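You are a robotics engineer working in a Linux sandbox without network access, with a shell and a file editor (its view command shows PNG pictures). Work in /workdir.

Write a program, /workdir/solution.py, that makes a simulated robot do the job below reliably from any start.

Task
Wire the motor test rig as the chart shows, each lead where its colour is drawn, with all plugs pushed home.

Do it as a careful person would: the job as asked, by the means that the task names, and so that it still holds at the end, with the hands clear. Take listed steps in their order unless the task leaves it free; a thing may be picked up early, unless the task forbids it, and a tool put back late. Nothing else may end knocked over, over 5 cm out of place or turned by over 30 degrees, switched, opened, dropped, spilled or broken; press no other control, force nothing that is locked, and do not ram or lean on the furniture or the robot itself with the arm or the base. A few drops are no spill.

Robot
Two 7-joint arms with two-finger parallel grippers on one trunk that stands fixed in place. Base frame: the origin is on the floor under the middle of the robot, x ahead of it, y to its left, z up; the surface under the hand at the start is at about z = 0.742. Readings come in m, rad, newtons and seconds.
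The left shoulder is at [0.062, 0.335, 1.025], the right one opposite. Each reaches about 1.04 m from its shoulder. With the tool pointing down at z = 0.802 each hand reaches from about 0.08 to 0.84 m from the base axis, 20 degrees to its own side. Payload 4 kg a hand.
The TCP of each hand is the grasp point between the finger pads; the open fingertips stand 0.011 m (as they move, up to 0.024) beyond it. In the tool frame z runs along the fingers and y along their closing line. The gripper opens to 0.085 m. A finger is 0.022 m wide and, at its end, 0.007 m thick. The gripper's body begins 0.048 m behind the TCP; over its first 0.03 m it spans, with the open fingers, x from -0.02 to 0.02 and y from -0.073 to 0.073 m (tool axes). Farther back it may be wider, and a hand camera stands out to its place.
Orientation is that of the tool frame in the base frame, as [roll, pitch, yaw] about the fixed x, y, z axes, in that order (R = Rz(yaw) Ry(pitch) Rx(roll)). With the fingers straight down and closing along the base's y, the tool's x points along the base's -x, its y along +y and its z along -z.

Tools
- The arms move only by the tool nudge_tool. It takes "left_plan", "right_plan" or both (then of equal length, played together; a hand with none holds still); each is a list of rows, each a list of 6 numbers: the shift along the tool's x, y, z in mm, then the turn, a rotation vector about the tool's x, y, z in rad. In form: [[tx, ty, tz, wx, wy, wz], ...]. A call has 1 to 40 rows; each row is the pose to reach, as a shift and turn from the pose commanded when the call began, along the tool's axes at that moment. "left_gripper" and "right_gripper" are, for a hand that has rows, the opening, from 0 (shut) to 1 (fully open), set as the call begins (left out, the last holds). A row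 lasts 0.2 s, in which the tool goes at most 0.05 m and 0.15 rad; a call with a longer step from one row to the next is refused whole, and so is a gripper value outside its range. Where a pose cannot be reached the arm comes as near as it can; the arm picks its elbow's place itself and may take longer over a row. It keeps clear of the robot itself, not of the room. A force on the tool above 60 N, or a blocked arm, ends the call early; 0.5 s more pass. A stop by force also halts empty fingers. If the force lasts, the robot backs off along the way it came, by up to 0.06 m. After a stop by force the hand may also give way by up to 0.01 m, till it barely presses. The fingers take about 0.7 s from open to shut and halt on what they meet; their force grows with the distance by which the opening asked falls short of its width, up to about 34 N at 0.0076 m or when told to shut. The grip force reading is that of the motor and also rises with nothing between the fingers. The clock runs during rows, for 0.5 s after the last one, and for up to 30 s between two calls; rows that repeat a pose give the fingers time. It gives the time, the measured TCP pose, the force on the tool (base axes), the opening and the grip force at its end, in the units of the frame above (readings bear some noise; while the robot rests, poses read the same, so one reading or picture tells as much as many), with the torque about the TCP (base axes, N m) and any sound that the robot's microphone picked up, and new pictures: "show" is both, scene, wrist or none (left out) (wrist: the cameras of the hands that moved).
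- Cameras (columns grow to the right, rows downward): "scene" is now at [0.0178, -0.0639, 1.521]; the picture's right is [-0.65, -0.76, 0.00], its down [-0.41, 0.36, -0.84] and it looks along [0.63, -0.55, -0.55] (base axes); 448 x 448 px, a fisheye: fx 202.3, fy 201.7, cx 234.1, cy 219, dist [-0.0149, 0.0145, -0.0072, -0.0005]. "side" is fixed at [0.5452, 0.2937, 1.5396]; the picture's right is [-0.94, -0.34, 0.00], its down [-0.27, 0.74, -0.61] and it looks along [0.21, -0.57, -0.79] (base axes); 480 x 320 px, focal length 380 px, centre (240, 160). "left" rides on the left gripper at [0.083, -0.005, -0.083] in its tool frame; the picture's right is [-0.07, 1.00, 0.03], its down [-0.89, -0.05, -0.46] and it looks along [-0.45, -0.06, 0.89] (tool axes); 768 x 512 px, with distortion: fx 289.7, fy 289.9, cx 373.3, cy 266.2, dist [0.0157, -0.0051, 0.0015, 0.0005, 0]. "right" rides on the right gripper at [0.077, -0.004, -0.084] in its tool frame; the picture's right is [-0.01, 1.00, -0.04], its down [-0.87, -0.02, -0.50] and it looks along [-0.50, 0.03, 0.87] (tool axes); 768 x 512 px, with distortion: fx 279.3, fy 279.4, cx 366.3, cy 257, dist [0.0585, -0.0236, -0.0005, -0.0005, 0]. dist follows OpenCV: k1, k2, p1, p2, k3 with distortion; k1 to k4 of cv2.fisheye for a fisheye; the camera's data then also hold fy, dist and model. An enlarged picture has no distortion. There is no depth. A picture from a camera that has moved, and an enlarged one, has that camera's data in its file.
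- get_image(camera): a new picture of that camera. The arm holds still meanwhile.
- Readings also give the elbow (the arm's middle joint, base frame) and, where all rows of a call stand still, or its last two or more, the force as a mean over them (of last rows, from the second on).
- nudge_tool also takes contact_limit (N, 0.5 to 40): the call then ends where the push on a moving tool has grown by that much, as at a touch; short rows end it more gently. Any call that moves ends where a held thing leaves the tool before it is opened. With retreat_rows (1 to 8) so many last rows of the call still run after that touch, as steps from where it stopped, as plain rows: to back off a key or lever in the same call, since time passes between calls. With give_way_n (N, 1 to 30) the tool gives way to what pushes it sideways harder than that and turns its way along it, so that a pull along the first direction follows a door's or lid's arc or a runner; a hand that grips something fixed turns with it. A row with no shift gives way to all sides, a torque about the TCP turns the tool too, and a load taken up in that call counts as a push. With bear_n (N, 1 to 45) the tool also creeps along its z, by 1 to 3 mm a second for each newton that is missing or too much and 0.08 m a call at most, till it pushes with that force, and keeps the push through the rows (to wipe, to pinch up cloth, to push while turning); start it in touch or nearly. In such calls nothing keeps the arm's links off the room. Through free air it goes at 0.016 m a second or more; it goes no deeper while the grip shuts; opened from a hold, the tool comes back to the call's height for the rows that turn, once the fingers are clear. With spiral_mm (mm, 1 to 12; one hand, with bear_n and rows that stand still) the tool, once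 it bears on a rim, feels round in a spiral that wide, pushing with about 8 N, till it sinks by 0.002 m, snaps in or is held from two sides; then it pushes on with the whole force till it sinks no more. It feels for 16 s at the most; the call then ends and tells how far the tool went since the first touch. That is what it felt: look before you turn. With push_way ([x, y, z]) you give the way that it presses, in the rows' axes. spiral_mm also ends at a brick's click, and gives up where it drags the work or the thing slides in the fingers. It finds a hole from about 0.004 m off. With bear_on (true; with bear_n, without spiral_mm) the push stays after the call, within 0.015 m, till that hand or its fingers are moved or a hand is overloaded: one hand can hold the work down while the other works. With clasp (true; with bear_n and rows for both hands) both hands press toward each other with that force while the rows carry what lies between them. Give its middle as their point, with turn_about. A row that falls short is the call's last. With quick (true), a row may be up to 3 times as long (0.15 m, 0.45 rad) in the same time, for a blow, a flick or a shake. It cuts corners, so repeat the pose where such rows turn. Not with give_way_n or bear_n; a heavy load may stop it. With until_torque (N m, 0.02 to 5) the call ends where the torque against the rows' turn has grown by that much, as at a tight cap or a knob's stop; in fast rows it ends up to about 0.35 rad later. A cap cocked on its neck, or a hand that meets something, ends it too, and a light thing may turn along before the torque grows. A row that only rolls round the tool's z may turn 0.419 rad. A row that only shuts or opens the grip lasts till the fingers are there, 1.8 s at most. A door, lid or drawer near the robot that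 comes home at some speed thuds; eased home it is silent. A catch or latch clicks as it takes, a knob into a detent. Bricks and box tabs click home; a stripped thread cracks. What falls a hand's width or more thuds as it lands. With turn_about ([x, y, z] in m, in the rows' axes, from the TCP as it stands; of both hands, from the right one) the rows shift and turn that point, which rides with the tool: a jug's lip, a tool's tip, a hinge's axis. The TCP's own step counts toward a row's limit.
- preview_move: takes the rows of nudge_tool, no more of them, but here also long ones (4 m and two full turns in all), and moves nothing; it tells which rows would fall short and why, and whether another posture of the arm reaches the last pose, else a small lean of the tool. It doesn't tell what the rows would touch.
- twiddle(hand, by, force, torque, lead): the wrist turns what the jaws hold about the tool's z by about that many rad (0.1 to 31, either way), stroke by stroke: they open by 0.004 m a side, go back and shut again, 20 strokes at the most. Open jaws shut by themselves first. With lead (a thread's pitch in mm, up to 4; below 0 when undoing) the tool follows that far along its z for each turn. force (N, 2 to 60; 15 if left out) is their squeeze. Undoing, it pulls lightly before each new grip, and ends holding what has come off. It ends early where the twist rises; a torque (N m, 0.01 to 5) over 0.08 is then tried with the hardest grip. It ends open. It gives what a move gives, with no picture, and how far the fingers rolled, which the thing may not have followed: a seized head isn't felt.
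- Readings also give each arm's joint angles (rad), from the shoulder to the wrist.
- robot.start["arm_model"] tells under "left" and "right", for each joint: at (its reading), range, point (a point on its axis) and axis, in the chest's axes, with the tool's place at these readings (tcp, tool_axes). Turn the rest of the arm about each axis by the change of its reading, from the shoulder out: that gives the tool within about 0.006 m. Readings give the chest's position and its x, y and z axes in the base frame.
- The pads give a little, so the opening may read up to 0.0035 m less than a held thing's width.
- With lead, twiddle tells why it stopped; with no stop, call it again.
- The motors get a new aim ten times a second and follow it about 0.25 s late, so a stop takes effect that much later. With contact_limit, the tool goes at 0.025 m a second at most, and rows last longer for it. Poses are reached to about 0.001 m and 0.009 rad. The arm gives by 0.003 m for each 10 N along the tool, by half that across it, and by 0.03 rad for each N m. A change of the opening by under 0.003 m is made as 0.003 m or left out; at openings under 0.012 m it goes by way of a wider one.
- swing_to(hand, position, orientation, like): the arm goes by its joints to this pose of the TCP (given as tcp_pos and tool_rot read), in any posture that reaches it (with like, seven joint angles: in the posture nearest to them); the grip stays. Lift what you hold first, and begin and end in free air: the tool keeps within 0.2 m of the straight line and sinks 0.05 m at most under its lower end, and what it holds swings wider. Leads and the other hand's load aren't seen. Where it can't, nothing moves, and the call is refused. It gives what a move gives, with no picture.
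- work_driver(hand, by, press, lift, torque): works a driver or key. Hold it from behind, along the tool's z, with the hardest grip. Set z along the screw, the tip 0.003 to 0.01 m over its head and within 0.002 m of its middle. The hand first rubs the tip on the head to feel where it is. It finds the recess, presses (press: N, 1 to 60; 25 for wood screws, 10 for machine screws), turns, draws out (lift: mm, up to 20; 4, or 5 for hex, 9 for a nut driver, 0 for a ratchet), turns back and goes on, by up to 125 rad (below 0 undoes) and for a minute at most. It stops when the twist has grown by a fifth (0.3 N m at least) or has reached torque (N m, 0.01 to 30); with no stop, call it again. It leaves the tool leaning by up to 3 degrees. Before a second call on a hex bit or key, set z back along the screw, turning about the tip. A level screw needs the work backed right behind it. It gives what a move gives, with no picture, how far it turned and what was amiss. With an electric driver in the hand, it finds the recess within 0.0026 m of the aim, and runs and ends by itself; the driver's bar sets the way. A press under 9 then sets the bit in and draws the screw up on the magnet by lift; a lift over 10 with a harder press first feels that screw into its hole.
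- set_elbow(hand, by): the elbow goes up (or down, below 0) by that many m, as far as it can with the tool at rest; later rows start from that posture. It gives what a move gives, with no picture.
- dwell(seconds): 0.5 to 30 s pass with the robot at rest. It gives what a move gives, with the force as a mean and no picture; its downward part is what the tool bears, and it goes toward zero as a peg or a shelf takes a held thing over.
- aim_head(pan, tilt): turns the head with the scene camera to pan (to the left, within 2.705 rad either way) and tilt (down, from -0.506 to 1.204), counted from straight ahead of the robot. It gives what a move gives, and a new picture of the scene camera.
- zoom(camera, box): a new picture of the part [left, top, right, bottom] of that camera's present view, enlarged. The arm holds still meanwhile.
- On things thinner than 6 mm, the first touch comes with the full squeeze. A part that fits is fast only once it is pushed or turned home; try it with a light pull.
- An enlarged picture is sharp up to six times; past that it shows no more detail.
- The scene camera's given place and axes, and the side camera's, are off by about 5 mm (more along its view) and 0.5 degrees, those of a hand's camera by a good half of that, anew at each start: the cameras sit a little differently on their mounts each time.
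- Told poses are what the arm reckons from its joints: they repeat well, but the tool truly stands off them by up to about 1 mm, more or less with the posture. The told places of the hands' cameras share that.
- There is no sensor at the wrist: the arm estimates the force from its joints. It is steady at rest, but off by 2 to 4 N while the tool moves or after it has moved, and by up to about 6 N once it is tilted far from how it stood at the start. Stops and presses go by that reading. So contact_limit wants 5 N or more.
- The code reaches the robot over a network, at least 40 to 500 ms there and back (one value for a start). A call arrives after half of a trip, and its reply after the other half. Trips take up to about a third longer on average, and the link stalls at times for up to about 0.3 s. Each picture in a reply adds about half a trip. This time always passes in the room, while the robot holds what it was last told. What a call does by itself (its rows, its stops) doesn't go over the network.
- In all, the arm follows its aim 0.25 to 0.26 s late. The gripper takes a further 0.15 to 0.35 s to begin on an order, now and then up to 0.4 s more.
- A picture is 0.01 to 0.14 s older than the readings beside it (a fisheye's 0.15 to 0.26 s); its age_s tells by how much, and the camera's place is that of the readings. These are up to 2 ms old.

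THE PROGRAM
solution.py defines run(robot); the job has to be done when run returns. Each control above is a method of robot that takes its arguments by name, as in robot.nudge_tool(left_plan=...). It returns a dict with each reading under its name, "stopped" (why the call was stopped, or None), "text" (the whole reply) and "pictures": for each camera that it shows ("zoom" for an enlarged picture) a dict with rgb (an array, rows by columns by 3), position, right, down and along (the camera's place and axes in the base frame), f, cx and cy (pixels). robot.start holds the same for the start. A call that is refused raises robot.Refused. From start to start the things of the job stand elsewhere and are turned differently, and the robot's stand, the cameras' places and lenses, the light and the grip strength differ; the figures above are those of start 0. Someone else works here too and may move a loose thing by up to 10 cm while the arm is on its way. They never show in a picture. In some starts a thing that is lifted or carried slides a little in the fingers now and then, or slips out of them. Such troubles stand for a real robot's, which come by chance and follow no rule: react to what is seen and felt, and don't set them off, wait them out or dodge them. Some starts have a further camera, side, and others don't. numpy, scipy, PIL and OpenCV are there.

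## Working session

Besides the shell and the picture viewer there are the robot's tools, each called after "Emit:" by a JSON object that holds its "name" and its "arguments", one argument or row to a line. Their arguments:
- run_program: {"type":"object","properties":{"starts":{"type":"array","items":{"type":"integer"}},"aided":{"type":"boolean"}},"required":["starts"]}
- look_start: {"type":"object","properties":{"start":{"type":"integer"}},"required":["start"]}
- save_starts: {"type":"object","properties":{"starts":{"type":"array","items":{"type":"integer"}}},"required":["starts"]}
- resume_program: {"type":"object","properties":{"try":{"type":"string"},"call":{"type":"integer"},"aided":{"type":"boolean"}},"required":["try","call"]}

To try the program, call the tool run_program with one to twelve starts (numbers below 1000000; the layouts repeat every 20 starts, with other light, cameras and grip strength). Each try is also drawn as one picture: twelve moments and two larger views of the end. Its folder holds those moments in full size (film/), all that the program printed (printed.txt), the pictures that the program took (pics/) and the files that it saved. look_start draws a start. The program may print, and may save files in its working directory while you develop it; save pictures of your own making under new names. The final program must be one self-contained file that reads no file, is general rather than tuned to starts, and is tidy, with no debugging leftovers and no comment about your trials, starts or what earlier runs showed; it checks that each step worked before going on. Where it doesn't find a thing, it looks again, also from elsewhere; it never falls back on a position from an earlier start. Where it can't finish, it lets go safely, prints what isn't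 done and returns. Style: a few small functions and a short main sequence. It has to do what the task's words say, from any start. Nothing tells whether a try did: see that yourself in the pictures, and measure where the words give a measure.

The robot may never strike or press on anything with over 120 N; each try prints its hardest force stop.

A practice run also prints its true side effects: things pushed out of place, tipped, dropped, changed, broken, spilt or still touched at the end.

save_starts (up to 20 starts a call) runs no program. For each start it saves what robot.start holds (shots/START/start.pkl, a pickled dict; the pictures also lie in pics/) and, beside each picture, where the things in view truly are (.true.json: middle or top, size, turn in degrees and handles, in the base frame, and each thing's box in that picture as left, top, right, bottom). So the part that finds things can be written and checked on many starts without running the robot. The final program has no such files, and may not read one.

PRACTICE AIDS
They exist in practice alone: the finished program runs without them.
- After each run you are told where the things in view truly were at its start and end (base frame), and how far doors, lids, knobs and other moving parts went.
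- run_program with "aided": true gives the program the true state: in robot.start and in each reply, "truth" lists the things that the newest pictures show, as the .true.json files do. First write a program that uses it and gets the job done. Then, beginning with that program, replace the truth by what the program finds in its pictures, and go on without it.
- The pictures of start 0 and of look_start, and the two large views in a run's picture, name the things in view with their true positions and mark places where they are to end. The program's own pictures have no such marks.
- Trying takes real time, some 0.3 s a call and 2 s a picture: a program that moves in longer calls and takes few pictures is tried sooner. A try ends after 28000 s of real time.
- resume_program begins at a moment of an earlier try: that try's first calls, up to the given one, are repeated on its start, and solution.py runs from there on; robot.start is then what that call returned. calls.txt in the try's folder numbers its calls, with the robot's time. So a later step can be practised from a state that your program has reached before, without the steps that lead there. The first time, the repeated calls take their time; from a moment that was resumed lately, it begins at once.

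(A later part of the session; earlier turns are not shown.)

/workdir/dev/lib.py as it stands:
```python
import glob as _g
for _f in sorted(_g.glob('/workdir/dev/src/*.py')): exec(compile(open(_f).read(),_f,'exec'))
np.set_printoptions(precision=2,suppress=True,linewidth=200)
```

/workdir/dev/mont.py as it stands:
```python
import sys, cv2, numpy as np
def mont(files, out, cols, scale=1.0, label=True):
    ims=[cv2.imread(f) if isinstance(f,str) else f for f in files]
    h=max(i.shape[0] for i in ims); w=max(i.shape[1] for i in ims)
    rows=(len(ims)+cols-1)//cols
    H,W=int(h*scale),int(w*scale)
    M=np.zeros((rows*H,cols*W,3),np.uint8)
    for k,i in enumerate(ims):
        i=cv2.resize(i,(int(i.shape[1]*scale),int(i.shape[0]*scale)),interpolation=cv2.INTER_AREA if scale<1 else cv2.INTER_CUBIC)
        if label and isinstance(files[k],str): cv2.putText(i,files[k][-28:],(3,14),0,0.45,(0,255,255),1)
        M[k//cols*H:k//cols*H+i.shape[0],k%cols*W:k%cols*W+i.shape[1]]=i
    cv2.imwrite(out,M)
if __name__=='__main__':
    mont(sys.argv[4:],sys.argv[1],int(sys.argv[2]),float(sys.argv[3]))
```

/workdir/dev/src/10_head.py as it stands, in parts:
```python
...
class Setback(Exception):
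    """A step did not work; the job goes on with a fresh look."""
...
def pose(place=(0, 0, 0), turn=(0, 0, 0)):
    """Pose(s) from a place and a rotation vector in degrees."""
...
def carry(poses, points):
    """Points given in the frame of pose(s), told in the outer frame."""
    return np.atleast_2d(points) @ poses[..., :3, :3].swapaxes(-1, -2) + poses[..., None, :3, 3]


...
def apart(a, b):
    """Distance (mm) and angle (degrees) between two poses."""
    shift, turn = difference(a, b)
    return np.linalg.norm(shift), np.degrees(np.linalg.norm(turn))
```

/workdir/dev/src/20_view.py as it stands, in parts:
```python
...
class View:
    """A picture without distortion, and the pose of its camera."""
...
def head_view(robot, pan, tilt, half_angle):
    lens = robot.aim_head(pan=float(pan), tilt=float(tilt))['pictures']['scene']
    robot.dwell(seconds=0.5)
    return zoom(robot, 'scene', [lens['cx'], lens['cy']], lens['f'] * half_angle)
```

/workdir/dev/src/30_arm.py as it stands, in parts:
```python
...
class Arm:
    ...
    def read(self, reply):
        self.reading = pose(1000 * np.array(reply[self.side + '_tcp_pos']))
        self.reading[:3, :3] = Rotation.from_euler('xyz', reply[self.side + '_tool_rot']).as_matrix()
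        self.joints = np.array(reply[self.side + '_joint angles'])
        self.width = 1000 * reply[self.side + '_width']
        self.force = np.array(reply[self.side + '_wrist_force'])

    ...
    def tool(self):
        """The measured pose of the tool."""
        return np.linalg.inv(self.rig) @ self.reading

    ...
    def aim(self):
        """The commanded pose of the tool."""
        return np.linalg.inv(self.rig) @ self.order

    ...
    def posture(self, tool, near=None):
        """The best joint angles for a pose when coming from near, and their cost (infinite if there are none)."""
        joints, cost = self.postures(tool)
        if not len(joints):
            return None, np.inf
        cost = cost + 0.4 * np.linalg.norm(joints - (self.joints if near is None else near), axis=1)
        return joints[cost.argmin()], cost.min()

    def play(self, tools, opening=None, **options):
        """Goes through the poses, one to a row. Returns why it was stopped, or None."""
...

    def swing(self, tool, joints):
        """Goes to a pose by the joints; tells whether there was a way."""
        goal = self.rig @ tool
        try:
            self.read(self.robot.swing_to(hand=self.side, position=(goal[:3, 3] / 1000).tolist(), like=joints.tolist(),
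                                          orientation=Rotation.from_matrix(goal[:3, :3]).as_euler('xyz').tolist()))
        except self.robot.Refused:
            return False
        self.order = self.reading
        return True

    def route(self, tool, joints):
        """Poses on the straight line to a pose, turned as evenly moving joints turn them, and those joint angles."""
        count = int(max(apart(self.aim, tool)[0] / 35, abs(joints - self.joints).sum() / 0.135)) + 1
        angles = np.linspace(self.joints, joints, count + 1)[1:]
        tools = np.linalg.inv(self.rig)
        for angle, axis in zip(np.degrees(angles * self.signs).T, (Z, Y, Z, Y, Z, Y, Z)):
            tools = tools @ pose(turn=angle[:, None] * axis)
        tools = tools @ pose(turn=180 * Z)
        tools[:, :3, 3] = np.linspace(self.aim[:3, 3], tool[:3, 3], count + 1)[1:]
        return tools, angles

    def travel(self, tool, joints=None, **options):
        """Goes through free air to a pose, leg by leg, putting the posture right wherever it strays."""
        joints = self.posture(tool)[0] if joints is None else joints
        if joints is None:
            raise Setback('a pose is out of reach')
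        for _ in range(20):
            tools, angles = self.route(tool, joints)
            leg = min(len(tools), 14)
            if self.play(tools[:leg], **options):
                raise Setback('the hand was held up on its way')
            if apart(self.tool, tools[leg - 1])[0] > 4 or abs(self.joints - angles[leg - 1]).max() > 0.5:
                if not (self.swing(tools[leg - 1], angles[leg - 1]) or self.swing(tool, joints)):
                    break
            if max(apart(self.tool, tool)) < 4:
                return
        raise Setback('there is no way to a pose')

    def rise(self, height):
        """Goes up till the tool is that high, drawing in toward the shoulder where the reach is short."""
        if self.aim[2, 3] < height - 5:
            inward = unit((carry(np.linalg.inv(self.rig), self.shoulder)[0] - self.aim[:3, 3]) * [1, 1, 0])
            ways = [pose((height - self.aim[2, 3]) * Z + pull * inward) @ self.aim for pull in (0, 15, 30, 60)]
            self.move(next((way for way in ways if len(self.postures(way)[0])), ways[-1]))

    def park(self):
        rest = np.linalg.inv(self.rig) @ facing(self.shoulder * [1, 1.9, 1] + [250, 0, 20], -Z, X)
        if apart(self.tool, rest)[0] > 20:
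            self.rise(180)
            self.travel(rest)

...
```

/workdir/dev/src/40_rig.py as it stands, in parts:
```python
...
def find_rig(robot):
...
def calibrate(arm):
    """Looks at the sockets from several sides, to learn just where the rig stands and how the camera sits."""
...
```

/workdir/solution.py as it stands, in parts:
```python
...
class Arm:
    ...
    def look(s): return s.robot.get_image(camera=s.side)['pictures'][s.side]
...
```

View /workdir/view/a.png

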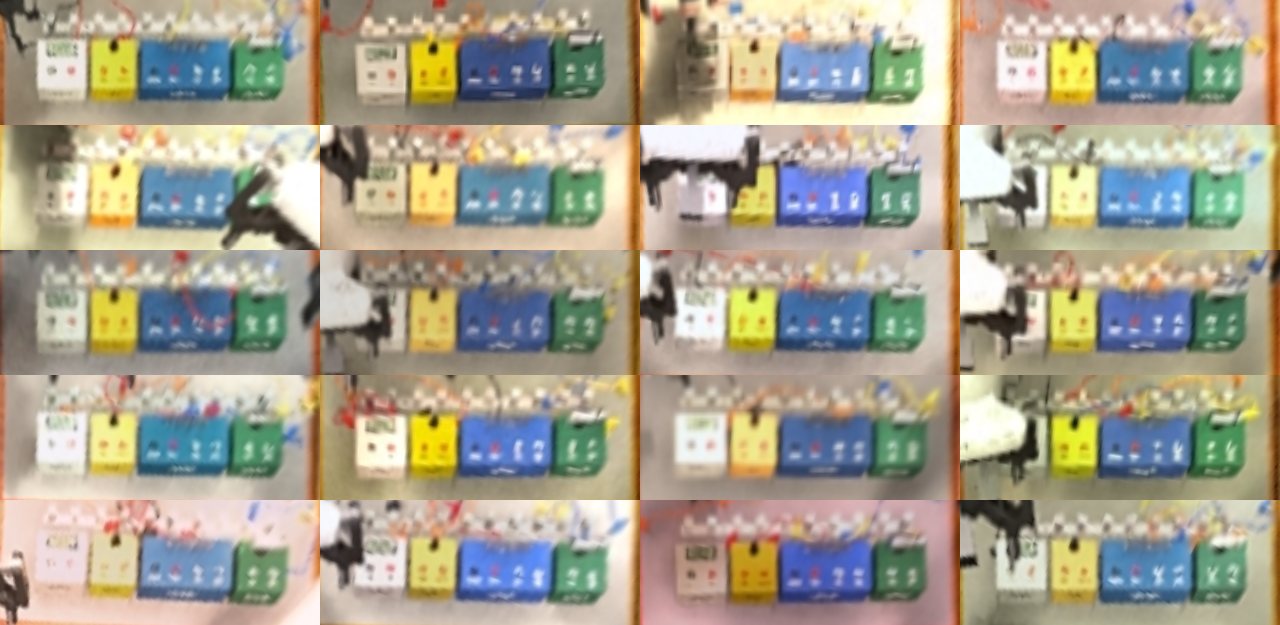

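```bash
cd /workdir; df -h . | tail -1; cat > dev/exp5.py <<'EOF'
import pickle,time
def pack(v): return None if v is None else dict(png=cv2.imencode('.png',v.rgb)[1],f=v.f,centre=v.centre,camera=v.camera)
def run(robot):
    np.set_printoptions(precision=2,suppress=True,linewidth=200)
    t=time.time(); D={}
    arms=[Arm(robot,s) for s in ('left','right')]
    for a in arms: a.park()
    rig=find_rig(robot); D['rough']=rig
    c=carry(rig,[0,380,130])[0]-[30,0,1520]
    D['chart']=pack(head_view(robot,np.arctan2(c[1],c[0]),np.arctan2(-c[2],np.hypot(c[0],c[1])),0.27))
    truth=robot.get_image(camera='scene').get('truth',[]); D['truth']=truth
    for a in arms: a.rig=rig
    A=min(arms,key=lambda a:np.linalg.norm(a.shoulder-rig[:3,3]))
    global adjust
    adj=adjust
    def adjust(arm,s):
        m=adj(arm,s); print(len(s),len(s[-1][2]),np.median(m).round(2),m.max().round(1),end=' | '); D['cal']=[(pack(v),told) for v,told,r in s]; return m
    calibrate(A); print('\nrig',A.rig[:3,3],(A.rig-rig)[:3,3],'mount',A.mount[:3,3],round(time.time()-t))
    D['rig']=A.rig; D['survey']=[]
    for x in (-240,0,240):
        D['survey'].append(pack(A.look(np.array([x,150,0]),0.12*Y-Z,380,190,[Y])))
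    D['close']=[]
    P=sorted([carry(np.linalg.inv(A.rig),1000*np.array(p['centre']))[0] for p in truth if 'plug' in p['name']],key=lambda p:-p[0])
    for p in P:
        vs=[]
        for side in (-1,1):
            for out in (-0.1,0.15,0.4,0.7):
                v=A.look(p,-Z+side*0.35*X+out*Y,240,60,[Y])
                if v: break
            vs.append(pack(v))
        D['close'].append((p,vs))
    pickle.dump(D,open('data.pkl','wb'))
    print([v is not None for v in D['survey']],sum(v is None for p,vs in D['close'] for v in vs),round(time.time()-t))
EOF
cat dev/src/*.py dev/exp5.py > solution.py
```

```text
/dev/vda        252G  1.6G   80G   2% /
```

Emit:
{"name": "run_program", "arguments": {
  "starts": [0,4],
  "aided": true
}}

```text
start 0: the program ran to its end; ended at 251 s after 116 calls; force stops 0; side effects: none; picture: runs/009_start0/film.png
truly, at the start (base frame, m): black lead middle [0.736, -0.054, 0.758]; black plug middle [0.731, -0.013, 0.748], turned 0.0 degrees; black plug middle [0.659, 0.022, 0.748], turned -87.0 degrees; red lead middle [0.717, -0.145, 0.751]; red plug middle [0.656, -0.129, 0.751], turned -4.0 degrees; red plug middle [0.655, -0.201, 0.751], turned 74.0 degrees; orange lead middle [0.697, -0.453, 0.749]; orange plug middle [0.705, -0.57, 0.748], turned -68.0 degrees; orange plug middle [0.646, -0.479, 0.748], turned 157.0 degrees; yellow lead middle [0.734, -0.383, 0.75]; yellow plug middle [0.642, -0.285, 0.751], turned 152.0 degrees; yellow plug middle [0.706, -0.521, 0.748], turned -93.0 degrees; blue lead middle [0.676, -0.525, 0.759]; blue plug middle [0.599, -0.541, 0.749], turned 106.0 degrees; blue plug middle [0.637, -0.536, 0.748], turned 160.0 degrees; knurled nut middle [0.561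, 0.194, 0.749], turned -110.0 degrees
truly, at the end (base frame, m): black lead middle [0.736, -0.054, 0.758]; black plug middle [0.731, -0.013, 0.748], turned 0.0 degrees; black plug middle [0.659, 0.022, 0.748], turned -87.0 degrees; red lead middle [0.717, -0.145, 0.751]; red plug middle [0.656, -0.129, 0.751], turned -4.0 degrees; red plug middle [0.655, -0.201, 0.751], turned 74.0 degrees; orange lead middle [0.697, -0.453, 0.749]; orange plug middle [0.705, -0.57, 0.748], turned -68.0 degrees; orange plug middle [0.646, -0.479, 0.748], turned 157.0 degrees; yellow lead middle [0.734, -0.383, 0.75]; yellow plug middle [0.642, -0.285, 0.751], turned 152.0 degrees; yellow plug middle [0.706, -0.521, 0.748], turned -93.0 degrees; blue lead middle [0.676, -0.525, 0.759]; blue plug middle [0.599, -0.541, 0.749], turned 106.0 degrees; blue plug middle [0.637, -0.536, 0.748], turned 160.0 degrees; knurled nut middle [0.561, 0.194, 0.749], turned -110.0 degrees
1 5 0.0 0.0 | 2 5 0.03 0.1 | 3 6 0.02 0.1 | 4 2 0.05 0.6 | 5 4 0.12 0.6 | 6 4 0.1 0.6 | 
rig [ 562.68 -256.5   742.59] [-4.79 -4.67  0.59] mount [2.22 2.67 0.48] 49
[True, True, True] 0 150

start 4: the program crashed; ended at 207 s after 68 calls; force stops 0; side effects: none; picture: runs/009_start4/film.png
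truly, at the start (base frame, m): black lead middle [0.629, 0.553, 0.752]; black plug middle [0.612, 0.556, 0.75], turned 156.0 degrees; black plug middle [0.623, 0.468, 0.75], turned -176.0 degrees; red lead middle [0.693, 0.458, 0.752]; red plug middle [0.672, 0.364, 0.75], turned -21.0 degrees; red plug middle [0.753, 0.399, 0.75], turned 129.0 degrees; orange lead middle [0.63, 0.439, 0.754]; orange plug middle [0.703, 0.306, 0.755], turned -10.0 degrees; orange plug middle [0.541, 0.575, 0.75], turned 15.0 degrees; yellow lead middle [0.749, 0.293, 0.756]; yellow plug middle [0.625, 0.328, 0.751], turned -179.0 degrees; yellow plug middle [0.819, 0.209, 0.75], turned -157.0 degrees; blue lead middle [0.87, 0.128, 0.748]; blue plug middle [0.916, 0.077, 0.751], turned -87.0 degrees; blue plug middle [0.836, 0.042, 0.75], turned -162.0 degrees; black detector middle [0.384, 0.555, 0.756], turned -66.0 degrees
truly, at the end (base frame, m): black lead middle [0.629, 0.553, 0.752]; black plug middle [0.612, 0.556, 0.75], turned 156.0 degrees; black plug middle [0.623, 0.468, 0.75], turned -176.0 degrees; red lead middle [0.693, 0.458, 0.752]; red plug middle [0.672, 0.364, 0.75], turned -21.0 degrees; red plug middle [0.753, 0.399, 0.75], turned 129.0 degrees; orange lead middle [0.63, 0.439, 0.754]; orange plug middle [0.703, 0.306, 0.755], turned -10.0 degrees; orange plug middle [0.541, 0.575, 0.75], turned 15.0 degrees; yellow lead middle [0.749, 0.293, 0.756]; yellow plug middle [0.625, 0.328, 0.751], turned -179.0 degrees; yellow plug middle [0.819, 0.209, 0.75], turned -157.0 degrees; blue lead middle [0.87, 0.128, 0.748]; blue plug middle [0.916, 0.077, 0.751], turned -87.0 degrees; blue plug middle [0.836, 0.042, 0.75], turned -162.0 degrees; black detector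 middle [0.384, 0.555, 0.756], turned -66.0 degrees
1 5 0.02 0.0 | 2 5 0.03 0.1 | 3 4 0.02 0.1 | 4 4 0.02 0.2 | 5 6 0.02 0.2 | 6 4 0.06 0.3 | 
rig [593.51 219.71 743.58] [-0.55 -0.03  1.58] mount [-1.18  0.1  -1.5 ] 75
Traceback (most recent call last):
  File "solution.py", line 407, in run
    D['survey'].append(pack(A.look(np.array([x,150,0]),0.12*Y-Z,380,190,[Y])))
                            ~~~~~~^^^^^^^^^^^^^^^^^^^^^^^^^^^^^^^^^^^^^^^^^^
  File "solution.py", line 284, in look
    self.travel(tool)
    ~~~~~~~~~~~^^^^^^
  File "solution.py", line 251, in travel
    raise Setback('there is no way to a pose')
<run_path>.Setback: there is no way to a pose
```

```bash
cd /workdir; cat runs/009_start4/calls.txt | awk '{printf "%s %s %s; ",$1,$2,substr($4,1,5)}'; echo; cat runs/009_start0/calls.txt | awk '{printf "%s %s; ",$2,substr($4,1,2)}'; cat > dev/data.py <<'EOF'
from lib import *
import pickle,glob
from mont import mont
def unpack(d):
    if d is None: return None
    v=View.__new__(View); v.rgb=cv2.imdecode(d['png'],1); v.f=d['f']; v.centre=d['centre']; v.camera=d['camera']; return v
def bgr(i): return np.ascontiguousarray(i[...,::-1])
EOF
cd dev; python3 - <<'EOF'
from data import *
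D=pickle.load(open('../runs/009_start0/data.pkl','rb'))
mont([bgr(unpack(v).rgb) for v in D['survey']+[D['chart']]+D['close'][7][1]],'../view/a.png',3,0.8)
EOF
```

```text
1 3.5 nudge; 2 7.2 nudge; 3 10.9 nudge; 4 12.8 nudge; 5 16.4 nudge; 6 20.1 nudge; 7 23.0 nudge; 8 24.6 aim_h; 9 26.2 dwell; 10 26.5 zoom; 11 30.1 aim_h; 12 31.6 dwell; 13 32.0 zoom; 14 32.5 get_i; 15 36.5 nudge; 16 40.2 nudge; 17 41.6 nudge; 18 42.0 zoom; 19 46.0 nudge; 20 48.7 nudge; 21 49.0 zoom; 22 53.0 nudge; 23 55.8 nudge; 24 56.1 zoom; 25 60.2 nudge; 26 61.9 swing; 27 65.6 nudge; 28 66.7 swing; 29 70.4 nudge; 30 74.0 nudge; 31 78.3 swing; 32 82.0 nudge; 33 83.9 nudge; 34 84.3 zoom; 35 88.4 nudge; 36 92.1 nudge; 37 96.3 swing; 38 100.0 nudge; 39 103.5 nudge; 40 103.8 zoom; 41 108.2 nudge; 42 116.4 swing; 43 118.5 nudge; 44 121.3 swing; 45 125.0 nudge; 46 128.6 nudge; 47 132.1 nudge; 48 132.5 zoom; 49 136.5 nudge; 50 140.2 nudge; 51 143.9 nudge; 52 147.5 nudge; 53 151.2 nudge; 54 154.8 nudge; 55 158.5 nudge; 56 162.2 nudge; 57 165.8 nudge; 58 169.6 nudge; 59 173.2 nudge; 60 177.0 nudge; 61 180.8 nudge; 62 184.5 nudge; 63 188.2 nudge; 64 191.8 nudge; 65 195.5 nudge; 66 199.2 nudge; 67 202.9 nudge; 68 206.6 nudge; 
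3.4 nu; 6.9 nu; 8.1 nu; 11.5 nu; 14.9 nu; 18.1 nu; 19.6 ai; 20.7 dw; 20.8 zo; 23.5 ai; 24.6 dw; 24.7 zo; 24.8 ge; 28.4 nu; 31.7 nu; 33.5 nu; 33.6 zo; 37.1 nu; 38.3 nu; 38.4 zo; 41.9 nu; 45.4 nu; 45.5 zo; 49.0 nu; 52.4 nu; 55.8 nu; 55.9 zo; 59.5 nu; 62.9 nu; 66.2 nu; 68.8 nu; 68.9 zo; 72.5 nu; 75.9 nu; 78.8 nu; 78.9 zo; 82.5 nu; 85.9 nu; 89.3 nu; 92.7 nu; 96.1 nu; 98.1 sw; 100.9 nu; 101.0 zo; 104.4 nu; 106.0 nu; 106.1 zo; 109.5 nu; 111.3 sw; 114.7 nu; 116.1 sw; 119.5 nu; 122.8 nu; 126.0 nu; 128.1 sw; 128.2 zo; 131.6 nu; 134.2 nu; 134.3 zo; 137.7 nu; 140.9 nu; 141.0 zo; 144.4 nu; 146.2 nu; 146.3 zo; 149.8 nu; 153.3 nu; 153.3 zo; 156.8 nu; 159.8 nu; 159.9 zo; 163.3 nu; 166.7 nu; 166.8 zo; 170.2 nu; 173.2 nu; 173.2 zo; 176.7 nu; 179.4 nu; 179.5 zo; 183.0 nu; 184.3 nu; 184.4 zo; 188.0 nu; 191.0 nu; 191.1 zo; 194.5 nu; 195.7 nu; 195.8 zo; 199.2 nu; 201.8 nu; 201.8 zo; 205.3 nu; 207.3 nu; 207.3 zo; 210.8 nu; 213.4 nu; 213.4 zo; 216.9 nu; 219.5 nu; 219.5 zo; 223.0 nu; 226.2 nu; 226.2 zo; 229.7 nu; 231.1 nu; 231.1 zo; 234.6 nu; 237.3 nu; 237.4 zo; 240.8 nu; 244.0 nu; 244.1 zo; 247.5 nu; 250.7 nu; 250.8 zo; 
```

View /workdir/view/a.png

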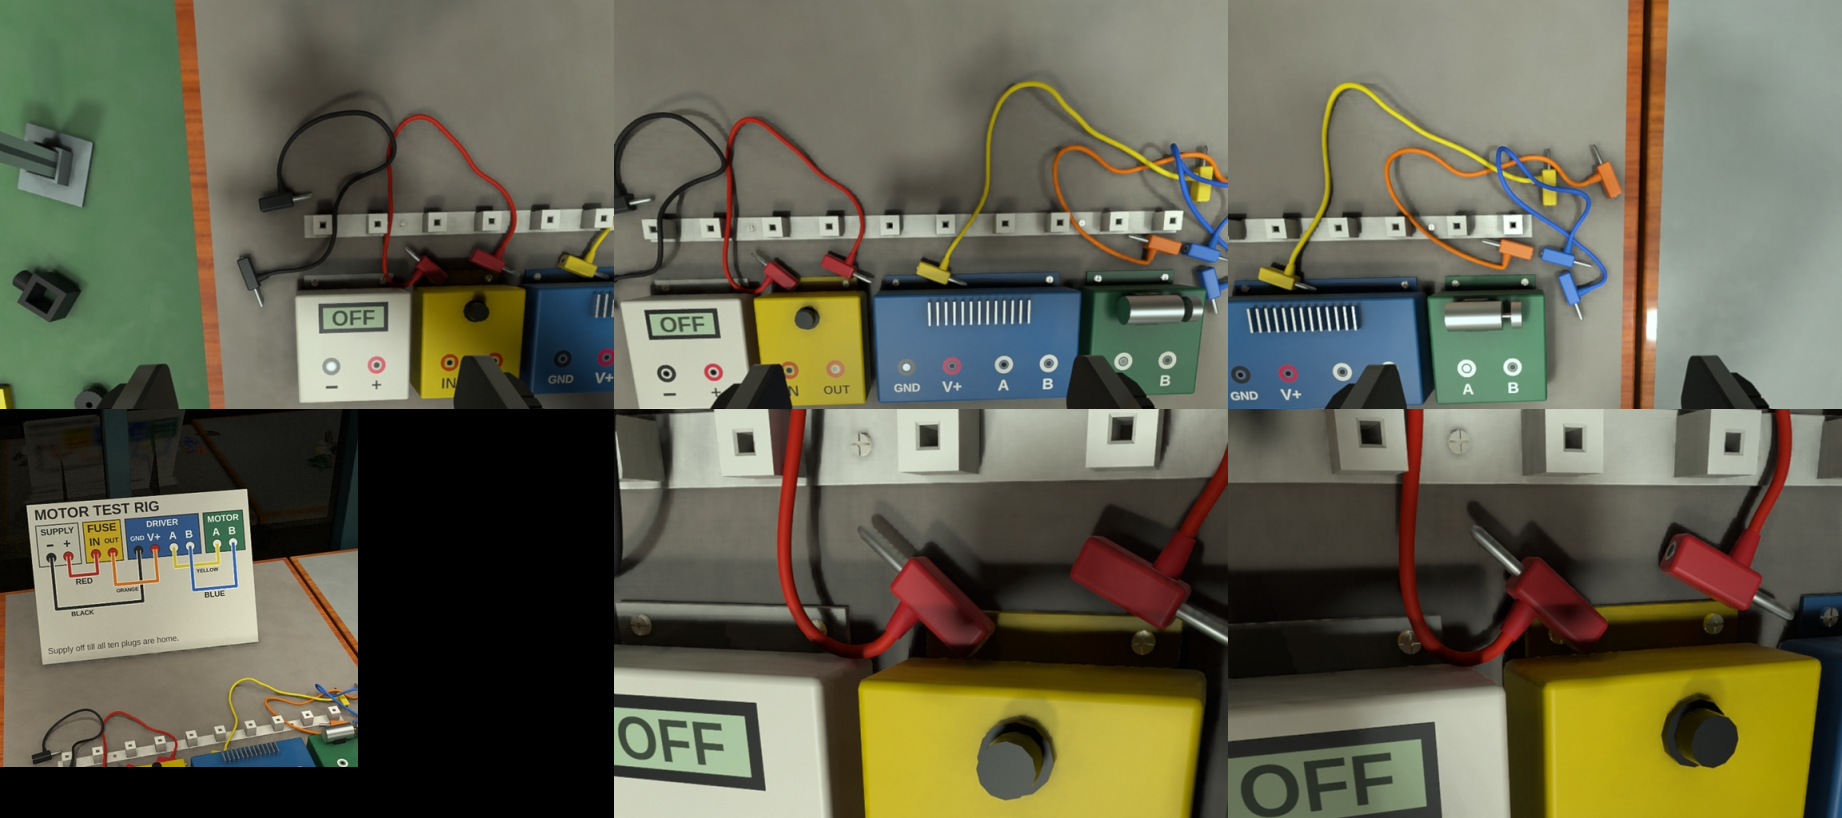

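```bash
cd /workdir; python3 - <<'EOF'
s=open('dev/src/30_arm.py').read()
a=s.index("    def route("); b=s.index("    def rise(")
s=s[:a]+'''    def route(self, tool, joints):
        """Poses on the straight line to a pose, turned as evenly moving joints turn them, and those joint angles."""
        angles = np.linspace(self.joints, joints, 1000)
        tools = np.linalg.inv(self.rig)
        for angle, axis in zip(np.degrees(angles * self.signs).T, (Z, Y, Z, Y, Z, Y, Z)):
            tools = tools @ pose(turn=angle[:, None] * axis)
        tools = tools @ pose(turn=180 * Z)
        tools[:, :3, 3] = np.linspace(self.aim[:3, 3], tool[:3, 3], 1000)
        turns = Rotation.from_matrix(tools[:, :3, :3])
        least = max(apart(self.aim, tool)[0] / 35, abs(joints - self.joints).max() / 0.15, 0.1) / 1000
        rows = np.cumsum(np.maximum((turns[:-1].inv() * turns[1:]).magnitude() / 0.12, least))
        chosen = 1 + np.searchsorted(rows, np.linspace(0, rows[-1], int(rows[-1]) + 2)[1:])
        return tools[chosen], angles[chosen]

    def travel(self, tool, joints=None, **options):
        """Goes through free air to a pose, leg by leg, putting the posture right wherever it strays."""
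        joints = self.posture(tool)[0] if joints is None else joints
        if joints is None:
            raise Setback('a pose is out of reach')
        tools, angles = self.route(tool, joints)
        for leg in np.array_split(np.arange(len(tools)), (len(tools) + 11) // 12):
            if self.play(tools[leg], **options):
                raise Setback('the hand was held up on its way')
            if max(apart(self.tool, tools[leg[-1]])) > 4 or abs(self.joints - angles[leg[-1]]).max() > 0.5:
                self.swing(tools[leg[-1]], angles[leg[-1]])

'''+s[b:]
a=s.index("    def swing("); b=s.index("    def route(")
s=s[:a]+'''    def swing(self, tool, joints):
        """Goes to a pose by the joints."""
        goal = self.rig @ tool
        try:
            self.read(self.robot.swing_to(hand=self.side, position=(goal[:3, 3] / 1000).tolist(), like=joints.tolist(),
                                          orientation=Rotation.from_matrix(goal[:3, :3]).as_euler('xyz').tolist()))
            self.order = self.reading
        except self.robot.Refused:
            pass
        if max(apart(self.tool, tool)) > 4:
            raise Setback('there is no way to a pose')

'''+s[b:]
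open('dev/src/30_arm.py','w').write(s)
EOF
sed -i 's/\[0,380,130\]/[0,470,130]/' dev/exp5.py; sed -i "s/print(len(s),len(s\[-1\]\[2\]),np.median(m).round(2),m.max().round(1),end=' | ')/D['m']=m/; s/print('\\\\nrig'/print(len(D['m']),np.median(D['m']).round(2),D['m'].max().round(1),'rig'/" dev/exp5.py; cat dev/src/*.py dev/exp5.py > solution.py
```

```text
(no output)
```

Emit:
{"name": "run_program", "arguments": {
  "starts": [1,2,3,4,5,8,10,14,15,16],
  "aided": true
}}

```text
start 1: the program ran to its end; ended at 134 s after 83 calls; force stops 0; side effects: none; picture: runs/010_start1/film.png
truly, at the start (base frame, m): black lead middle [0.863, 0.035, 0.746]; black plug middle [0.874, 0.115, 0.738], turned 63.0 degrees; black plug middle [0.814, 0.077, 0.738], turned -147.0 degrees; red lead middle [0.786, 0.004, 0.738]; red plug middle [0.714, 0.131, 0.739], turned 71.0 degrees; red plug middle [0.777, -0.118, 0.738], turned -166.0 degrees; orange lead middle [0.708, -0.189, 0.749]; orange plug middle [0.688, -0.276, 0.742], turned -9.0 degrees; orange plug middle [0.68, -0.143, 0.74], turned 15.0 degrees; yellow lead middle [0.718, -0.269, 0.738]; yellow plug middle [0.687, -0.1, 0.738], turned 121.0 degrees; yellow plug middle [0.691, -0.429, 0.741], turned -46.0 degrees; blue lead middle [0.784, -0.299, 0.762]; blue plug middle [0.825, -0.329, 0.739], turned 111.0 degrees; blue plug middle [0.69, -0.234, 0.741], turned 28.0 degrees; knurled nut middle [0.587, 0.188, 0.74], turned -81.0 degrees
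truly, at the end (base frame, m): black lead middle [0.863, 0.035, 0.746]; black plug middle [0.874, 0.115, 0.738], turned 63.0 degrees; black plug middle [0.814, 0.077, 0.738], turned -147.0 degrees; red lead middle [0.786, 0.004, 0.738]; red plug middle [0.714, 0.131, 0.739], turned 71.0 degrees; red plug middle [0.777, -0.118, 0.738], turned -166.0 degrees; orange lead middle [0.708, -0.189, 0.749]; orange plug middle [0.688, -0.276, 0.742], turned -9.0 degrees; orange plug middle [0.68, -0.143, 0.74], turned 15.0 degrees; yellow lead middle [0.718, -0.269, 0.738]; yellow plug middle [0.687, -0.1, 0.738], turned 121.0 degrees; yellow plug middle [0.691, -0.429, 0.741], turned -46.0 degrees; blue lead middle [0.784, -0.299, 0.762]; blue plug middle [0.825, -0.329, 0.739], turned 111.0 degrees; blue plug middle [0.69, -0.234, 0.741], turned 28.0 degrees; knurled nut middle [0.587, 0.188, 0.74], turned -81.0 degrees
50 0.11 0.3 rig [ 601.01 -189.81  732.75] [ 4.23  3.67 -9.25] mount [0.93 1.82 1.99] 43
[True, True, True] 0 109

start 2: the program ran to its end; ended at 116 s after 82 calls; force stops 0; side effects: none; picture: runs/010_start2/film.png
truly, at the start (base frame, m): black lead middle [0.866, -0.175, 0.737]; black plug middle [0.868, -0.233, 0.737], turned -107.0 degrees; black plug middle [0.828, -0.137, 0.737], turned 91.0 degrees; red lead middle [0.778, -0.262, 0.735]; red plug middle [0.759, -0.08, 0.737], turned -86.0 degrees; red plug middle [0.778, -0.43, 0.737], turned 18.0 degrees; orange lead middle [0.686, -0.439, 0.743]; orange plug middle [0.67, -0.357, 0.741], turned -112.0 degrees; orange plug middle [0.619, -0.539, 0.737], turned -20.0 degrees; yellow lead middle [0.748, -0.567, 0.75]; yellow plug middle [0.696, -0.513, 0.737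], turned -114.0 degrees; yellow plug middle [0.696, -0.61, 0.737], turned 96.0 degrees; blue lead middle [0.694, -0.392, 0.742]; blue plug middle [0.752, -0.235, 0.737], turned 117.0 degrees; blue plug middle [0.628, -0.524, 0.746], turned 165.0 degrees; black detector middle [0.672, 0.069, 0.743], turned -46.0 degrees
truly, at the end (base frame, m): black lead middle [0.866, -0.175, 0.737]; black plug middle [0.868, -0.233, 0.737], turned -107.0 degrees; black plug middle [0.828, -0.137, 0.737], turned 91.0 degrees; red lead middle [0.778, -0.262, 0.735]; red plug middle [0.759, -0.08, 0.737], turned -86.0 degrees; red plug middle [0.778, -0.43, 0.737], turned 18.0 degrees; orange lead middle [0.686, -0.439, 0.743]; orange plug middle [0.67, -0.357, 0.741], turned -112.0 degrees; orange plug middle [0.619, -0.539, 0.737], turned -20.0 degrees; yellow lead middle [0.748, -0.567, 0.75]; yellow plug middle [0.696, -0.513, 0.737], turned -114.0 degrees; yellow plug middle [0.696, -0.61, 0.737], turned 96.0 degrees; blue lead middle [0.694, -0.392, 0.742]; blue plug middle [0.752, -0.235, 0.737], turned 117.0 degrees; blue plug middle [0.628, -0.524, 0.746], turned 165.0 degrees; black detector middle [0.672, 0.069, 0.743], turned -46.0 degrees
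54 0.18 0.7 rig [ 570.11 -340.38  731.14] [ 18.32  -4.97 -10.86] mount [ 0.01 -1.13  0.59] 40
[True, True, True] 0 97

start 3: the program ran to its end; ended at 153 s after 83 calls; force stops 0; side effects: none; picture: runs/010_start3/film.png
truly, at the start (base frame, m): black lead middle [0.672, -0.303, 0.757]; black plug middle [0.688, -0.223, 0.743], turned -68.0 degrees; black plug middle [0.686, -0.349, 0.74], turned 2.0 degrees; red lead middle [0.808, -0.156, 0.746]; red plug middle [0.866, -0.11, 0.741], turned 50.0 degrees; red plug middle [0.855, -0.076, 0.742], turned -164.0 degrees; orange lead middle [0.801, -0.074, 0.738]; orange plug middle [0.75, -0.009, 0.74], turned 109.0 degrees; orange plug middle [0.76, -0.053, 0.741], turned 171.0 degrees; yellow lead middle [0.68, -0.574, 0.741]; yellow plug middle [0.644, -0.648, 0.745], turned 0.0 degrees; yellow plug middle [0.665, -0.578, 0.741], turned 81.0 degrees; blue lead middle [0.691, -0.56, 0.742]; blue plug middle [0.752, -0.506, 0.742], turned -80.0 degrees; blue plug middle [0.773, -0.587, 0.741], turned 20.0 degrees; crossbar middle [0.641, 0.346, 0.744], turned -118.0 degrees
truly, at the end (base frame, m): black lead middle [0.672, -0.303, 0.757]; black plug middle [0.688, -0.223, 0.743], turned -68.0 degrees; black plug middle [0.686, -0.349, 0.74], turned 2.0 degrees; red lead middle [0.808, -0.156, 0.746]; red plug middle [0.866, -0.11, 0.741], turned 50.0 degrees; red plug middle [0.855, -0.076, 0.742], turned -164.0 degrees; orange lead middle [0.801, -0.074, 0.738]; orange plug middle [0.75, -0.009, 0.74], turned 109.0 degrees; orange plug middle [0.76, -0.053, 0.741], turned 171.0 degrees; yellow lead middle [0.68, -0.574, 0.741]; yellow plug middle [0.644, -0.648, 0.745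], turned 0.0 degrees; yellow plug middle [0.665, -0.578, 0.741], turned 81.0 degrees; blue lead middle [0.691, -0.56, 0.742]; blue plug middle [0.752, -0.506, 0.742], turned -80.0 degrees; blue plug middle [0.773, -0.587, 0.741], turned 20.0 degrees; black detector middle [0.724, 0.082, 0.746], turned -119.0 degrees
60 0.09 1.3 rig [ 594.57 -337.68  735.28] [19.39 -3.22 -6.72] mount [ 1.8  -2.16 -2.12] 48
[True, True, True] 0 116

start 4: the program ran to its end; ended at 146 s after 77 calls; force stops 0; side effects: none; picture: runs/010_start4/film.png
truly, at the start (base frame, m): black lead middle [0.629, 0.553, 0.752]; black plug middle [0.612, 0.556, 0.75], turned 156.0 degrees; black plug middle [0.623, 0.468, 0.75], turned -176.0 degrees; red lead middle [0.693, 0.458, 0.752]; red plug middle [0.672, 0.364, 0.75], turned -21.0 degrees; red plug middle [0.753, 0.399, 0.75], turned 129.0 degrees; orange lead middle [0.63, 0.439, 0.754]; orange plug middle [0.703, 0.306, 0.755], turned -10.0 degrees; orange plug middle [0.541, 0.575, 0.75], turned 15.0 degrees; yellow lead middle [0.749, 0.293, 0.756]; yellow plug middle [0.625, 0.328, 0.751], turned -179.0 degrees; yellow plug middle [0.819, 0.209, 0.75], turned -157.0 degrees; blue lead middle [0.87, 0.128, 0.748]; blue plug middle [0.916, 0.077, 0.751], turned -87.0 degrees; blue plug middle [0.836, 0.042, 0.75], turned -162.0 degrees; black detector middle [0.384, 0.555, 0.756], turned -66.0 degrees
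truly, at the end (base frame, m): black lead middle [0.629, 0.553, 0.752]; black plug middle [0.612, 0.556, 0.75], turned 156.0 degrees; black plug middle [0.623, 0.468, 0.75], turned -176.0 degrees; red lead middle [0.693, 0.458, 0.752]; red plug middle [0.672, 0.364, 0.75], turned -21.0 degrees; red plug middle [0.753, 0.399, 0.75], turned 129.0 degrees; orange lead middle [0.63, 0.439, 0.754]; orange plug middle [0.703, 0.306, 0.755], turned -10.0 degrees; orange plug middle [0.541, 0.575, 0.75], turned 15.0 degrees; yellow lead middle [0.749, 0.293, 0.756]; yellow plug middle [0.625, 0.328, 0.751], turned -179.0 degrees; yellow plug middle [0.819, 0.209, 0.75], turned -157.0 degrees; blue lead middle [0.87, 0.128, 0.748]; blue plug middle [0.916, 0.077, 0.751], turned -87.0 degrees; blue plug middle [0.836, 0.042, 0.75], turned -162.0 degrees; square pillar middle [0.475, 0.657, 0.811], turned -87.0 degrees
56 0.08 0.3 rig [593.53 219.64 743.81] [-0.54 -0.09  1.81] mount [-1.08  0.2  -1.76] 54
[True, True, False] 2 113

start 5: the program ran to its end; ended at 139 s after 84 calls; force stops 0; side effects: none; picture: runs/010_start5/film.png
truly, at the start (base frame, m): black lead middle [0.726, -0.105, 0.75]; black plug middle [0.679, -0.17, 0.748], turned 180.0 degrees; black plug middle [0.68, -0.096, 0.744], turned -16.0 degrees; red lead middle [0.774, -0.137, 0.753]; red plug middle [0.752, -0.201, 0.744], turned -168.0 degrees; red plug middle [0.812, -0.184, 0.744], turned -156.0 degrees; orange lead middle [0.752, -0.136, 0.75]; orange plug middle [0.768, 0.014, 0.744], turned 2.0 degrees; orange plug middle [0.694, -0.236, 0.747], turned -22.0 degrees; yellow lead middle [0.764, -0.297, 0.75]; yellow plug middle [0.711, -0.341, 0.744],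 turned 44.0 degrees; yellow plug middle [0.721, -0.25, 0.747], turned -176.0 degrees; blue lead middle [0.805, -0.505, 0.746]; blue plug middle [0.789, -0.542, 0.748], turned 84.0 degrees; blue plug middle [0.795, -0.409, 0.745], turned -16.0 degrees; knurled nut middle [0.584, 0.133, 0.745], turned -54.0 degrees
truly, at the end (base frame, m): black lead middle [0.726, -0.105, 0.75]; black plug middle [0.679, -0.17, 0.748], turned 180.0 degrees; black plug middle [0.68, -0.096, 0.744], turned -16.0 degrees; red lead middle [0.774, -0.137, 0.753]; red plug middle [0.752, -0.201, 0.744], turned -168.0 degrees; red plug middle [0.812, -0.184, 0.744], turned -156.0 degrees; orange lead middle [0.752, -0.136, 0.75]; orange plug middle [0.768, 0.014, 0.744], turned 2.0 degrees; orange plug middle [0.694, -0.236, 0.747], turned -22.0 degrees; yellow lead middle [0.764, -0.297, 0.75]; yellow plug middle [0.711, -0.341, 0.744], turned 44.0 degrees; yellow plug middle [0.721, -0.25, 0.747], turned -176.0 degrees; blue lead middle [0.805, -0.505, 0.746]; blue plug middle [0.789, -0.542, 0.748], turned 84.0 degrees; blue plug middle [0.795, -0.409, 0.745], turned -16.0 degrees; black detector middle [0.646, 0.162, 0.75], turned -45.0 degrees
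58 0.05 0.3 rig [ 606.24 -257.36  738.07] [13.16  0.26 -3.93] mount [-4.56 -0.39  1.43] 46
[True, True, True] 0 111

start 8: the program ran to its end; ended at 132 s after 81 calls; force stops 0; side effects: none; picture: runs/010_start8/film.png
truly, at the start (base frame, m): black lead middle [0.867, -0.225, 0.751]; black plug middle [0.812, -0.263, 0.753], turned -129.0 degrees; black plug middle [0.884, -0.162, 0.753], turned 41.0 degrees; red lead middle [0.612, -0.478, 0.782]; red plug middle [0.734, -0.466, 0.753], turned -50.0 degrees; red plug middle [0.63, -0.546, 0.753], turned -11.0 degrees; orange lead middle [0.771, -0.303, 0.755]; orange plug middle [0.732, -0.369, 0.755], turned -48.0 degrees; orange plug middle [0.683, -0.32, 0.754], turned -12.0 degrees; yellow lead middle [0.676, -0.559, 0.752]; yellow plug middle [0.616, -0.636, 0.752], turned -148.0 degrees; blue lead middle [0.666, -0.607, 0.754]; blue plug middle [0.649, -0.5, 0.754], turned 1.0 degrees; blue plug middle [0.595, -0.736, 0.752], turned 71.0 degrees; knurled nut middle [0.615, 0.023, 0.754], turned -108.0 degrees; square pillar middle [0.806, -0.023, 0.813], turned -103.0 degrees
truly, at the end (base frame, m): black lead middle [0.867, -0.225, 0.751]; black plug middle [0.812, -0.263, 0.753], turned -129.0 degrees; black plug middle [0.884, -0.162, 0.753], turned 41.0 degrees; red lead middle [0.612, -0.478, 0.782]; red plug middle [0.734, -0.466, 0.753], turned -50.0 degrees; red plug middle [0.63, -0.546, 0.753], turned -11.0 degrees; orange lead middle [0.771, -0.303, 0.755]; orange plug middle [0.732, -0.369, 0.755], turned -48.0 degrees; orange plug middle [0.683, -0.32, 0.754], turned -12.0 degrees; yellow lead middle [0.676, -0.559, 0.752]; yellow plug middle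 [0.647, -0.438, 0.755], turned -27.0 degrees; yellow plug middle [0.616, -0.636, 0.752], turned -148.0 degrees; blue lead middle [0.666, -0.607, 0.754]; blue plug middle [0.649, -0.5, 0.754], turned 1.0 degrees; blue plug middle [0.595, -0.736, 0.752], turned 71.0 degrees; square pillar middle [0.806, -0.023, 0.813], turned -103.0 degrees
58 0.13 1.3 rig [ 579.46 -389.15  745.52] [ 9.61 -1.55  3.52] mount [ 0.45 -0.02  0.61] 45
[True, True, True] 0 105

start 10: the program ran to its end; ended at 133 s after 84 calls; force stops 0; side effects: none; picture: runs/010_start10/film.png
truly, at the start (base frame, m): black lead middle [0.776, -0.178, 0.765]; black plug middle [0.793, -0.134, 0.755], turned 122.0 degrees; black plug middle [0.664, -0.176, 0.758], turned -18.0 degrees; red lead middle [0.714, -0.265, 0.752]; red plug middle [0.764, -0.118, 0.755], turned 38.0 degrees; red plug middle [0.617, -0.398, 0.757], turned -11.0 degrees; orange lead middle [0.652, -0.327, 0.785]; orange plug middle [0.647, -0.212, 0.758], turned 170.0 degrees; orange plug middle [0.63, -0.356, 0.755], turned -177.0 degrees; yellow lead middle [0.728, -0.472, 0.756]; yellow plug middle [0.648, -0.42, 0.757], turned 137.0 degrees; yellow plug middle [0.643, -0.499, 0.777], turned -101.0 degrees; blue lead middle [0.762, -0.483, 0.755]; blue plug middle [0.767, -0.343, 0.755], turned -11.0 degrees; blue plug middle [0.685, -0.636, 0.755], turned 53.0 degrees; knurled nut middle [0.566, 0.057, 0.756], turned -61.0 degrees
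truly, at the end (base frame, m): black lead middle [0.776, -0.178, 0.765]; black plug middle [0.793, -0.134, 0.755], turned 122.0 degrees; black plug middle [0.664, -0.176, 0.758], turned -18.0 degrees; red lead middle [0.714, -0.265, 0.752]; red plug middle [0.764, -0.118, 0.755], turned 38.0 degrees; red plug middle [0.617, -0.398, 0.757], turned -11.0 degrees; orange lead middle [0.652, -0.327, 0.785]; orange plug middle [0.647, -0.212, 0.758], turned 170.0 degrees; orange plug middle [0.63, -0.356, 0.755], turned -177.0 degrees; yellow lead middle [0.728, -0.472, 0.756]; yellow plug middle [0.648, -0.42, 0.757], turned 137.0 degrees; yellow plug middle [0.643, -0.499, 0.777], turned -101.0 degrees; blue lead middle [0.762, -0.483, 0.755]; blue plug middle [0.767, -0.343, 0.755], turned -11.0 degrees; blue plug middle [0.685, -0.636, 0.755], turned 53.0 degrees; square pillar middle [0.753, -0.015, 0.816], turned -56.0 degrees
60 0.1 4.3 rig [ 542.03 -353.6   748.74] [ 6.17 14.54  6.74] mount [-0.41 -0.82 -0.01] 43
[True, True, True] 0 107

start 14: the program ran to its end; ended at 124 s after 84 calls; force stops 0; side effects: none; picture: runs/010_start14/film.png
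truly, at the start (base frame, m): black lead middle [0.761, -0.23, 0.752]; black plug middle [0.77, -0.163, 0.753], turned 89.0 degrees; black plug middle [0.661, -0.305, 0.757], turned 85.0 degrees; red lead middle [0.824, -0.234, 0.752]; red plug middle [0.8, -0.082, 0.753], turned 163.0 degrees; red plug middle [0.796, -0.326, 0.754], turned 98.0 degrees; orange lead middle [0.678, -0.368, 0.759]; orange plug middle [0.659, -0.246, 0.759], turned -101.0 degrees; orange plug middle [0.632, -0.485, 0.757], turned 88.0 degrees; yellow lead middle [0.648, -0.592, 0.76]; yellow plug middle [0.619, -0.575, 0.753], turned 18.0 degrees; yellow plug middle [0.641, -0.662, 0.753], turned -137.0 degrees; blue lead middle [0.742, -0.572, 0.754]; blue plug middle [0.674, -0.565, 0.755], turned -39.0 degrees; blue plug middle [0.79, -0.58, 0.756], turned 152.0 degrees; knurled nut middle [0.594, 0.018, 0.754], turned -119.0 degrees
truly, at the end (base frame, m): black lead middle [0.761, -0.23, 0.752]; black plug middle [0.77, -0.163, 0.753], turned 89.0 degrees; black plug middle [0.661, -0.305, 0.757], turned 85.0 degrees; red lead middle [0.824, -0.234, 0.752]; red plug middle [0.8, -0.082, 0.753], turned 163.0 degrees; red plug middle [0.796, -0.326, 0.754], turned 98.0 degrees; orange lead middle [0.678, -0.368, 0.759]; orange plug middle [0.659, -0.246, 0.759], turned -101.0 degrees; orange plug middle [0.632, -0.485, 0.757], turned 88.0 degrees; yellow lead middle [0.648, -0.592, 0.76]; yellow plug middle [0.619, -0.575, 0.753], turned 18.0 degrees; yellow plug middle [0.641, -0.662, 0.753], turned -137.0 degrees; blue lead middle [0.742, -0.572, 0.754]; blue plug middle [0.674, -0.565, 0.755], turned -39.0 degrees; blue plug middle [0.79, -0.58, 0.756], turned 152.0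 degrees; square pillar middle [0.792, 0.017, 0.814], turned -81.0 degrees
56 0.21 0.9 rig [ 564.73 -370.46  746.3 ] [ 2.51 -7.83  4.3 ] mount [ 0.07 -1.38 -1.63] 41
[True, True, True] 0 102

start 15: the program ran to its end; ended at 158 s after 84 calls; force stops 0; side effects: none; picture: runs/010_start15/film.png
truly, at the start (base frame, m): black lead middle [0.761, -0.213, 0.745]; black plug middle [0.752, -0.119, 0.742], turned 72.0 degrees; black plug middle [0.652, -0.227, 0.743], turned 51.0 degrees; red lead middle [0.673, -0.316, 0.749]; red plug middle [0.628, -0.375, 0.744], turned 40.0 degrees; red plug middle [0.755, -0.342, 0.741], turned 170.0 degrees; orange lead middle [0.681, -0.467, 0.741]; orange plug middle [0.741, -0.426, 0.741], turned -23.0 degrees; orange plug middle [0.667, -0.627, 0.741], turned -99.0 degrees; yellow lead middle [0.646, -0.535, 0.742]; yellow plug middle [0.619, -0.418, 0.743], turned -13.0 degrees; yellow plug middle [0.58, -0.647, 0.742], turned 172.0 degrees; blue lead middle [0.639, -0.435, 0.747]; blue plug middle [0.577, -0.566, 0.744], turned -12.0 degrees; blue plug middle [0.634, -0.283, 0.744], turned -12.0 degrees; knurled nut middle [0.577, 0.093, 0.743], turned -124.0 degrees
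truly, at the end (base frame, m): black lead middle [0.761, -0.213, 0.745]; black plug middle [0.752, -0.119, 0.742], turned 72.0 degrees; black plug middle [0.652, -0.227, 0.743], turned 51.0 degrees; red lead middle [0.673, -0.316, 0.749]; red plug middle [0.628, -0.375, 0.744], turned 40.0 degrees; red plug middle [0.755, -0.342, 0.741], turned 170.0 degrees; orange lead middle [0.681, -0.467, 0.741]; orange plug middle [0.741, -0.426, 0.741], turned -23.0 degrees; orange plug middle [0.667, -0.627, 0.741], turned -99.0 degrees; yellow lead middle [0.646, -0.535, 0.742]; yellow plug middle [0.619, -0.418, 0.743], turned -13.0 degrees; yellow plug middle [0.58, -0.647, 0.742], turned 172.0 degrees; blue lead middle [0.639, -0.435, 0.747]; blue plug middle [0.577, -0.566, 0.744], turned -12.0 degrees; blue plug middle [0.634, -0.283, 0.744], turned -12.0 degrees; black detector middle [0.659, 0.032, 0.747], turned -160.0 degrees
54 0.19 5.4 rig [ 541.   -343.41  734.94] [15.04  1.01 -7.06] mount [-1.9 -0.5 -1.2] 47
[True, True, True] 0 120

start 16: the program ran to its end; ended at 132 s after 83 calls; force stops 0; side effects: none; picture: runs/010_start16/film.png
truly, at the start (base frame, m): black lead middle [0.737, -0.249, 0.765]; black plug middle [0.707, -0.251, 0.753], turned -169.0 degrees; black plug middle [0.723, -0.289, 0.751], turned 161.0 degrees; red lead middle [0.738, -0.262, 0.754]; red plug middle [0.715, -0.349, 0.751], turned 159.0 degrees; red plug middle [0.729, -0.192, 0.754], turned 13.0 degrees; orange lead middle [0.804, -0.169, 0.756]; orange plug middle [0.825, -0.269, 0.751], turned 142.0 degrees; orange plug middle [0.869, -0.046, 0.751], turned -9.0 degrees; yellow lead middle [0.792, -0.512, 0.748]; yellow plug middle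 [0.692, -0.48, 0.754], turned 176.0 degrees; yellow plug middle [0.757, -0.615, 0.752], turned 156.0 degrees; blue lead middle [0.736, -0.576, 0.751]; blue plug middle [0.739, -0.477, 0.773], turned -93.0 degrees; blue plug middle [0.642, -0.559, 0.751], turned 82.0 degrees; knurled nut middle [0.618, 0.156, 0.752], turned -62.0 degrees
truly, at the end (base frame, m): black lead middle [0.737, -0.249, 0.765]; black plug middle [0.707, -0.251, 0.753], turned -169.0 degrees; black plug middle [0.723, -0.289, 0.751], turned 161.0 degrees; red lead middle [0.738, -0.262, 0.754]; red plug middle [0.715, -0.349, 0.751], turned 159.0 degrees; red plug middle [0.729, -0.192, 0.754], turned 13.0 degrees; orange lead middle [0.804, -0.169, 0.756]; orange plug middle [0.825, -0.269, 0.751], turned 142.0 degrees; orange plug middle [0.869, -0.046, 0.751], turned -9.0 degrees; yellow lead middle [0.792, -0.512, 0.748]; yellow plug middle [0.692, -0.48, 0.754], turned 176.0 degrees; yellow plug middle [0.757, -0.615, 0.752], turned 156.0 degrees; blue lead middle [0.736, -0.576, 0.751]; blue plug middle [0.739, -0.477, 0.773], turned -93.0 degrees; square pillar middle [0.817, 0.159, 0.812], turned -97.0 degrees; black detector middle [0.655, 0.108, 0.757], turned -151.0 degrees
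58 0.15 0.8 rig [ 622.08 -294.35  744.96] [2.42 3.26 2.96] mount [ 0.6  -0.57  2.88] 43
[True, True, True] 0 106
```

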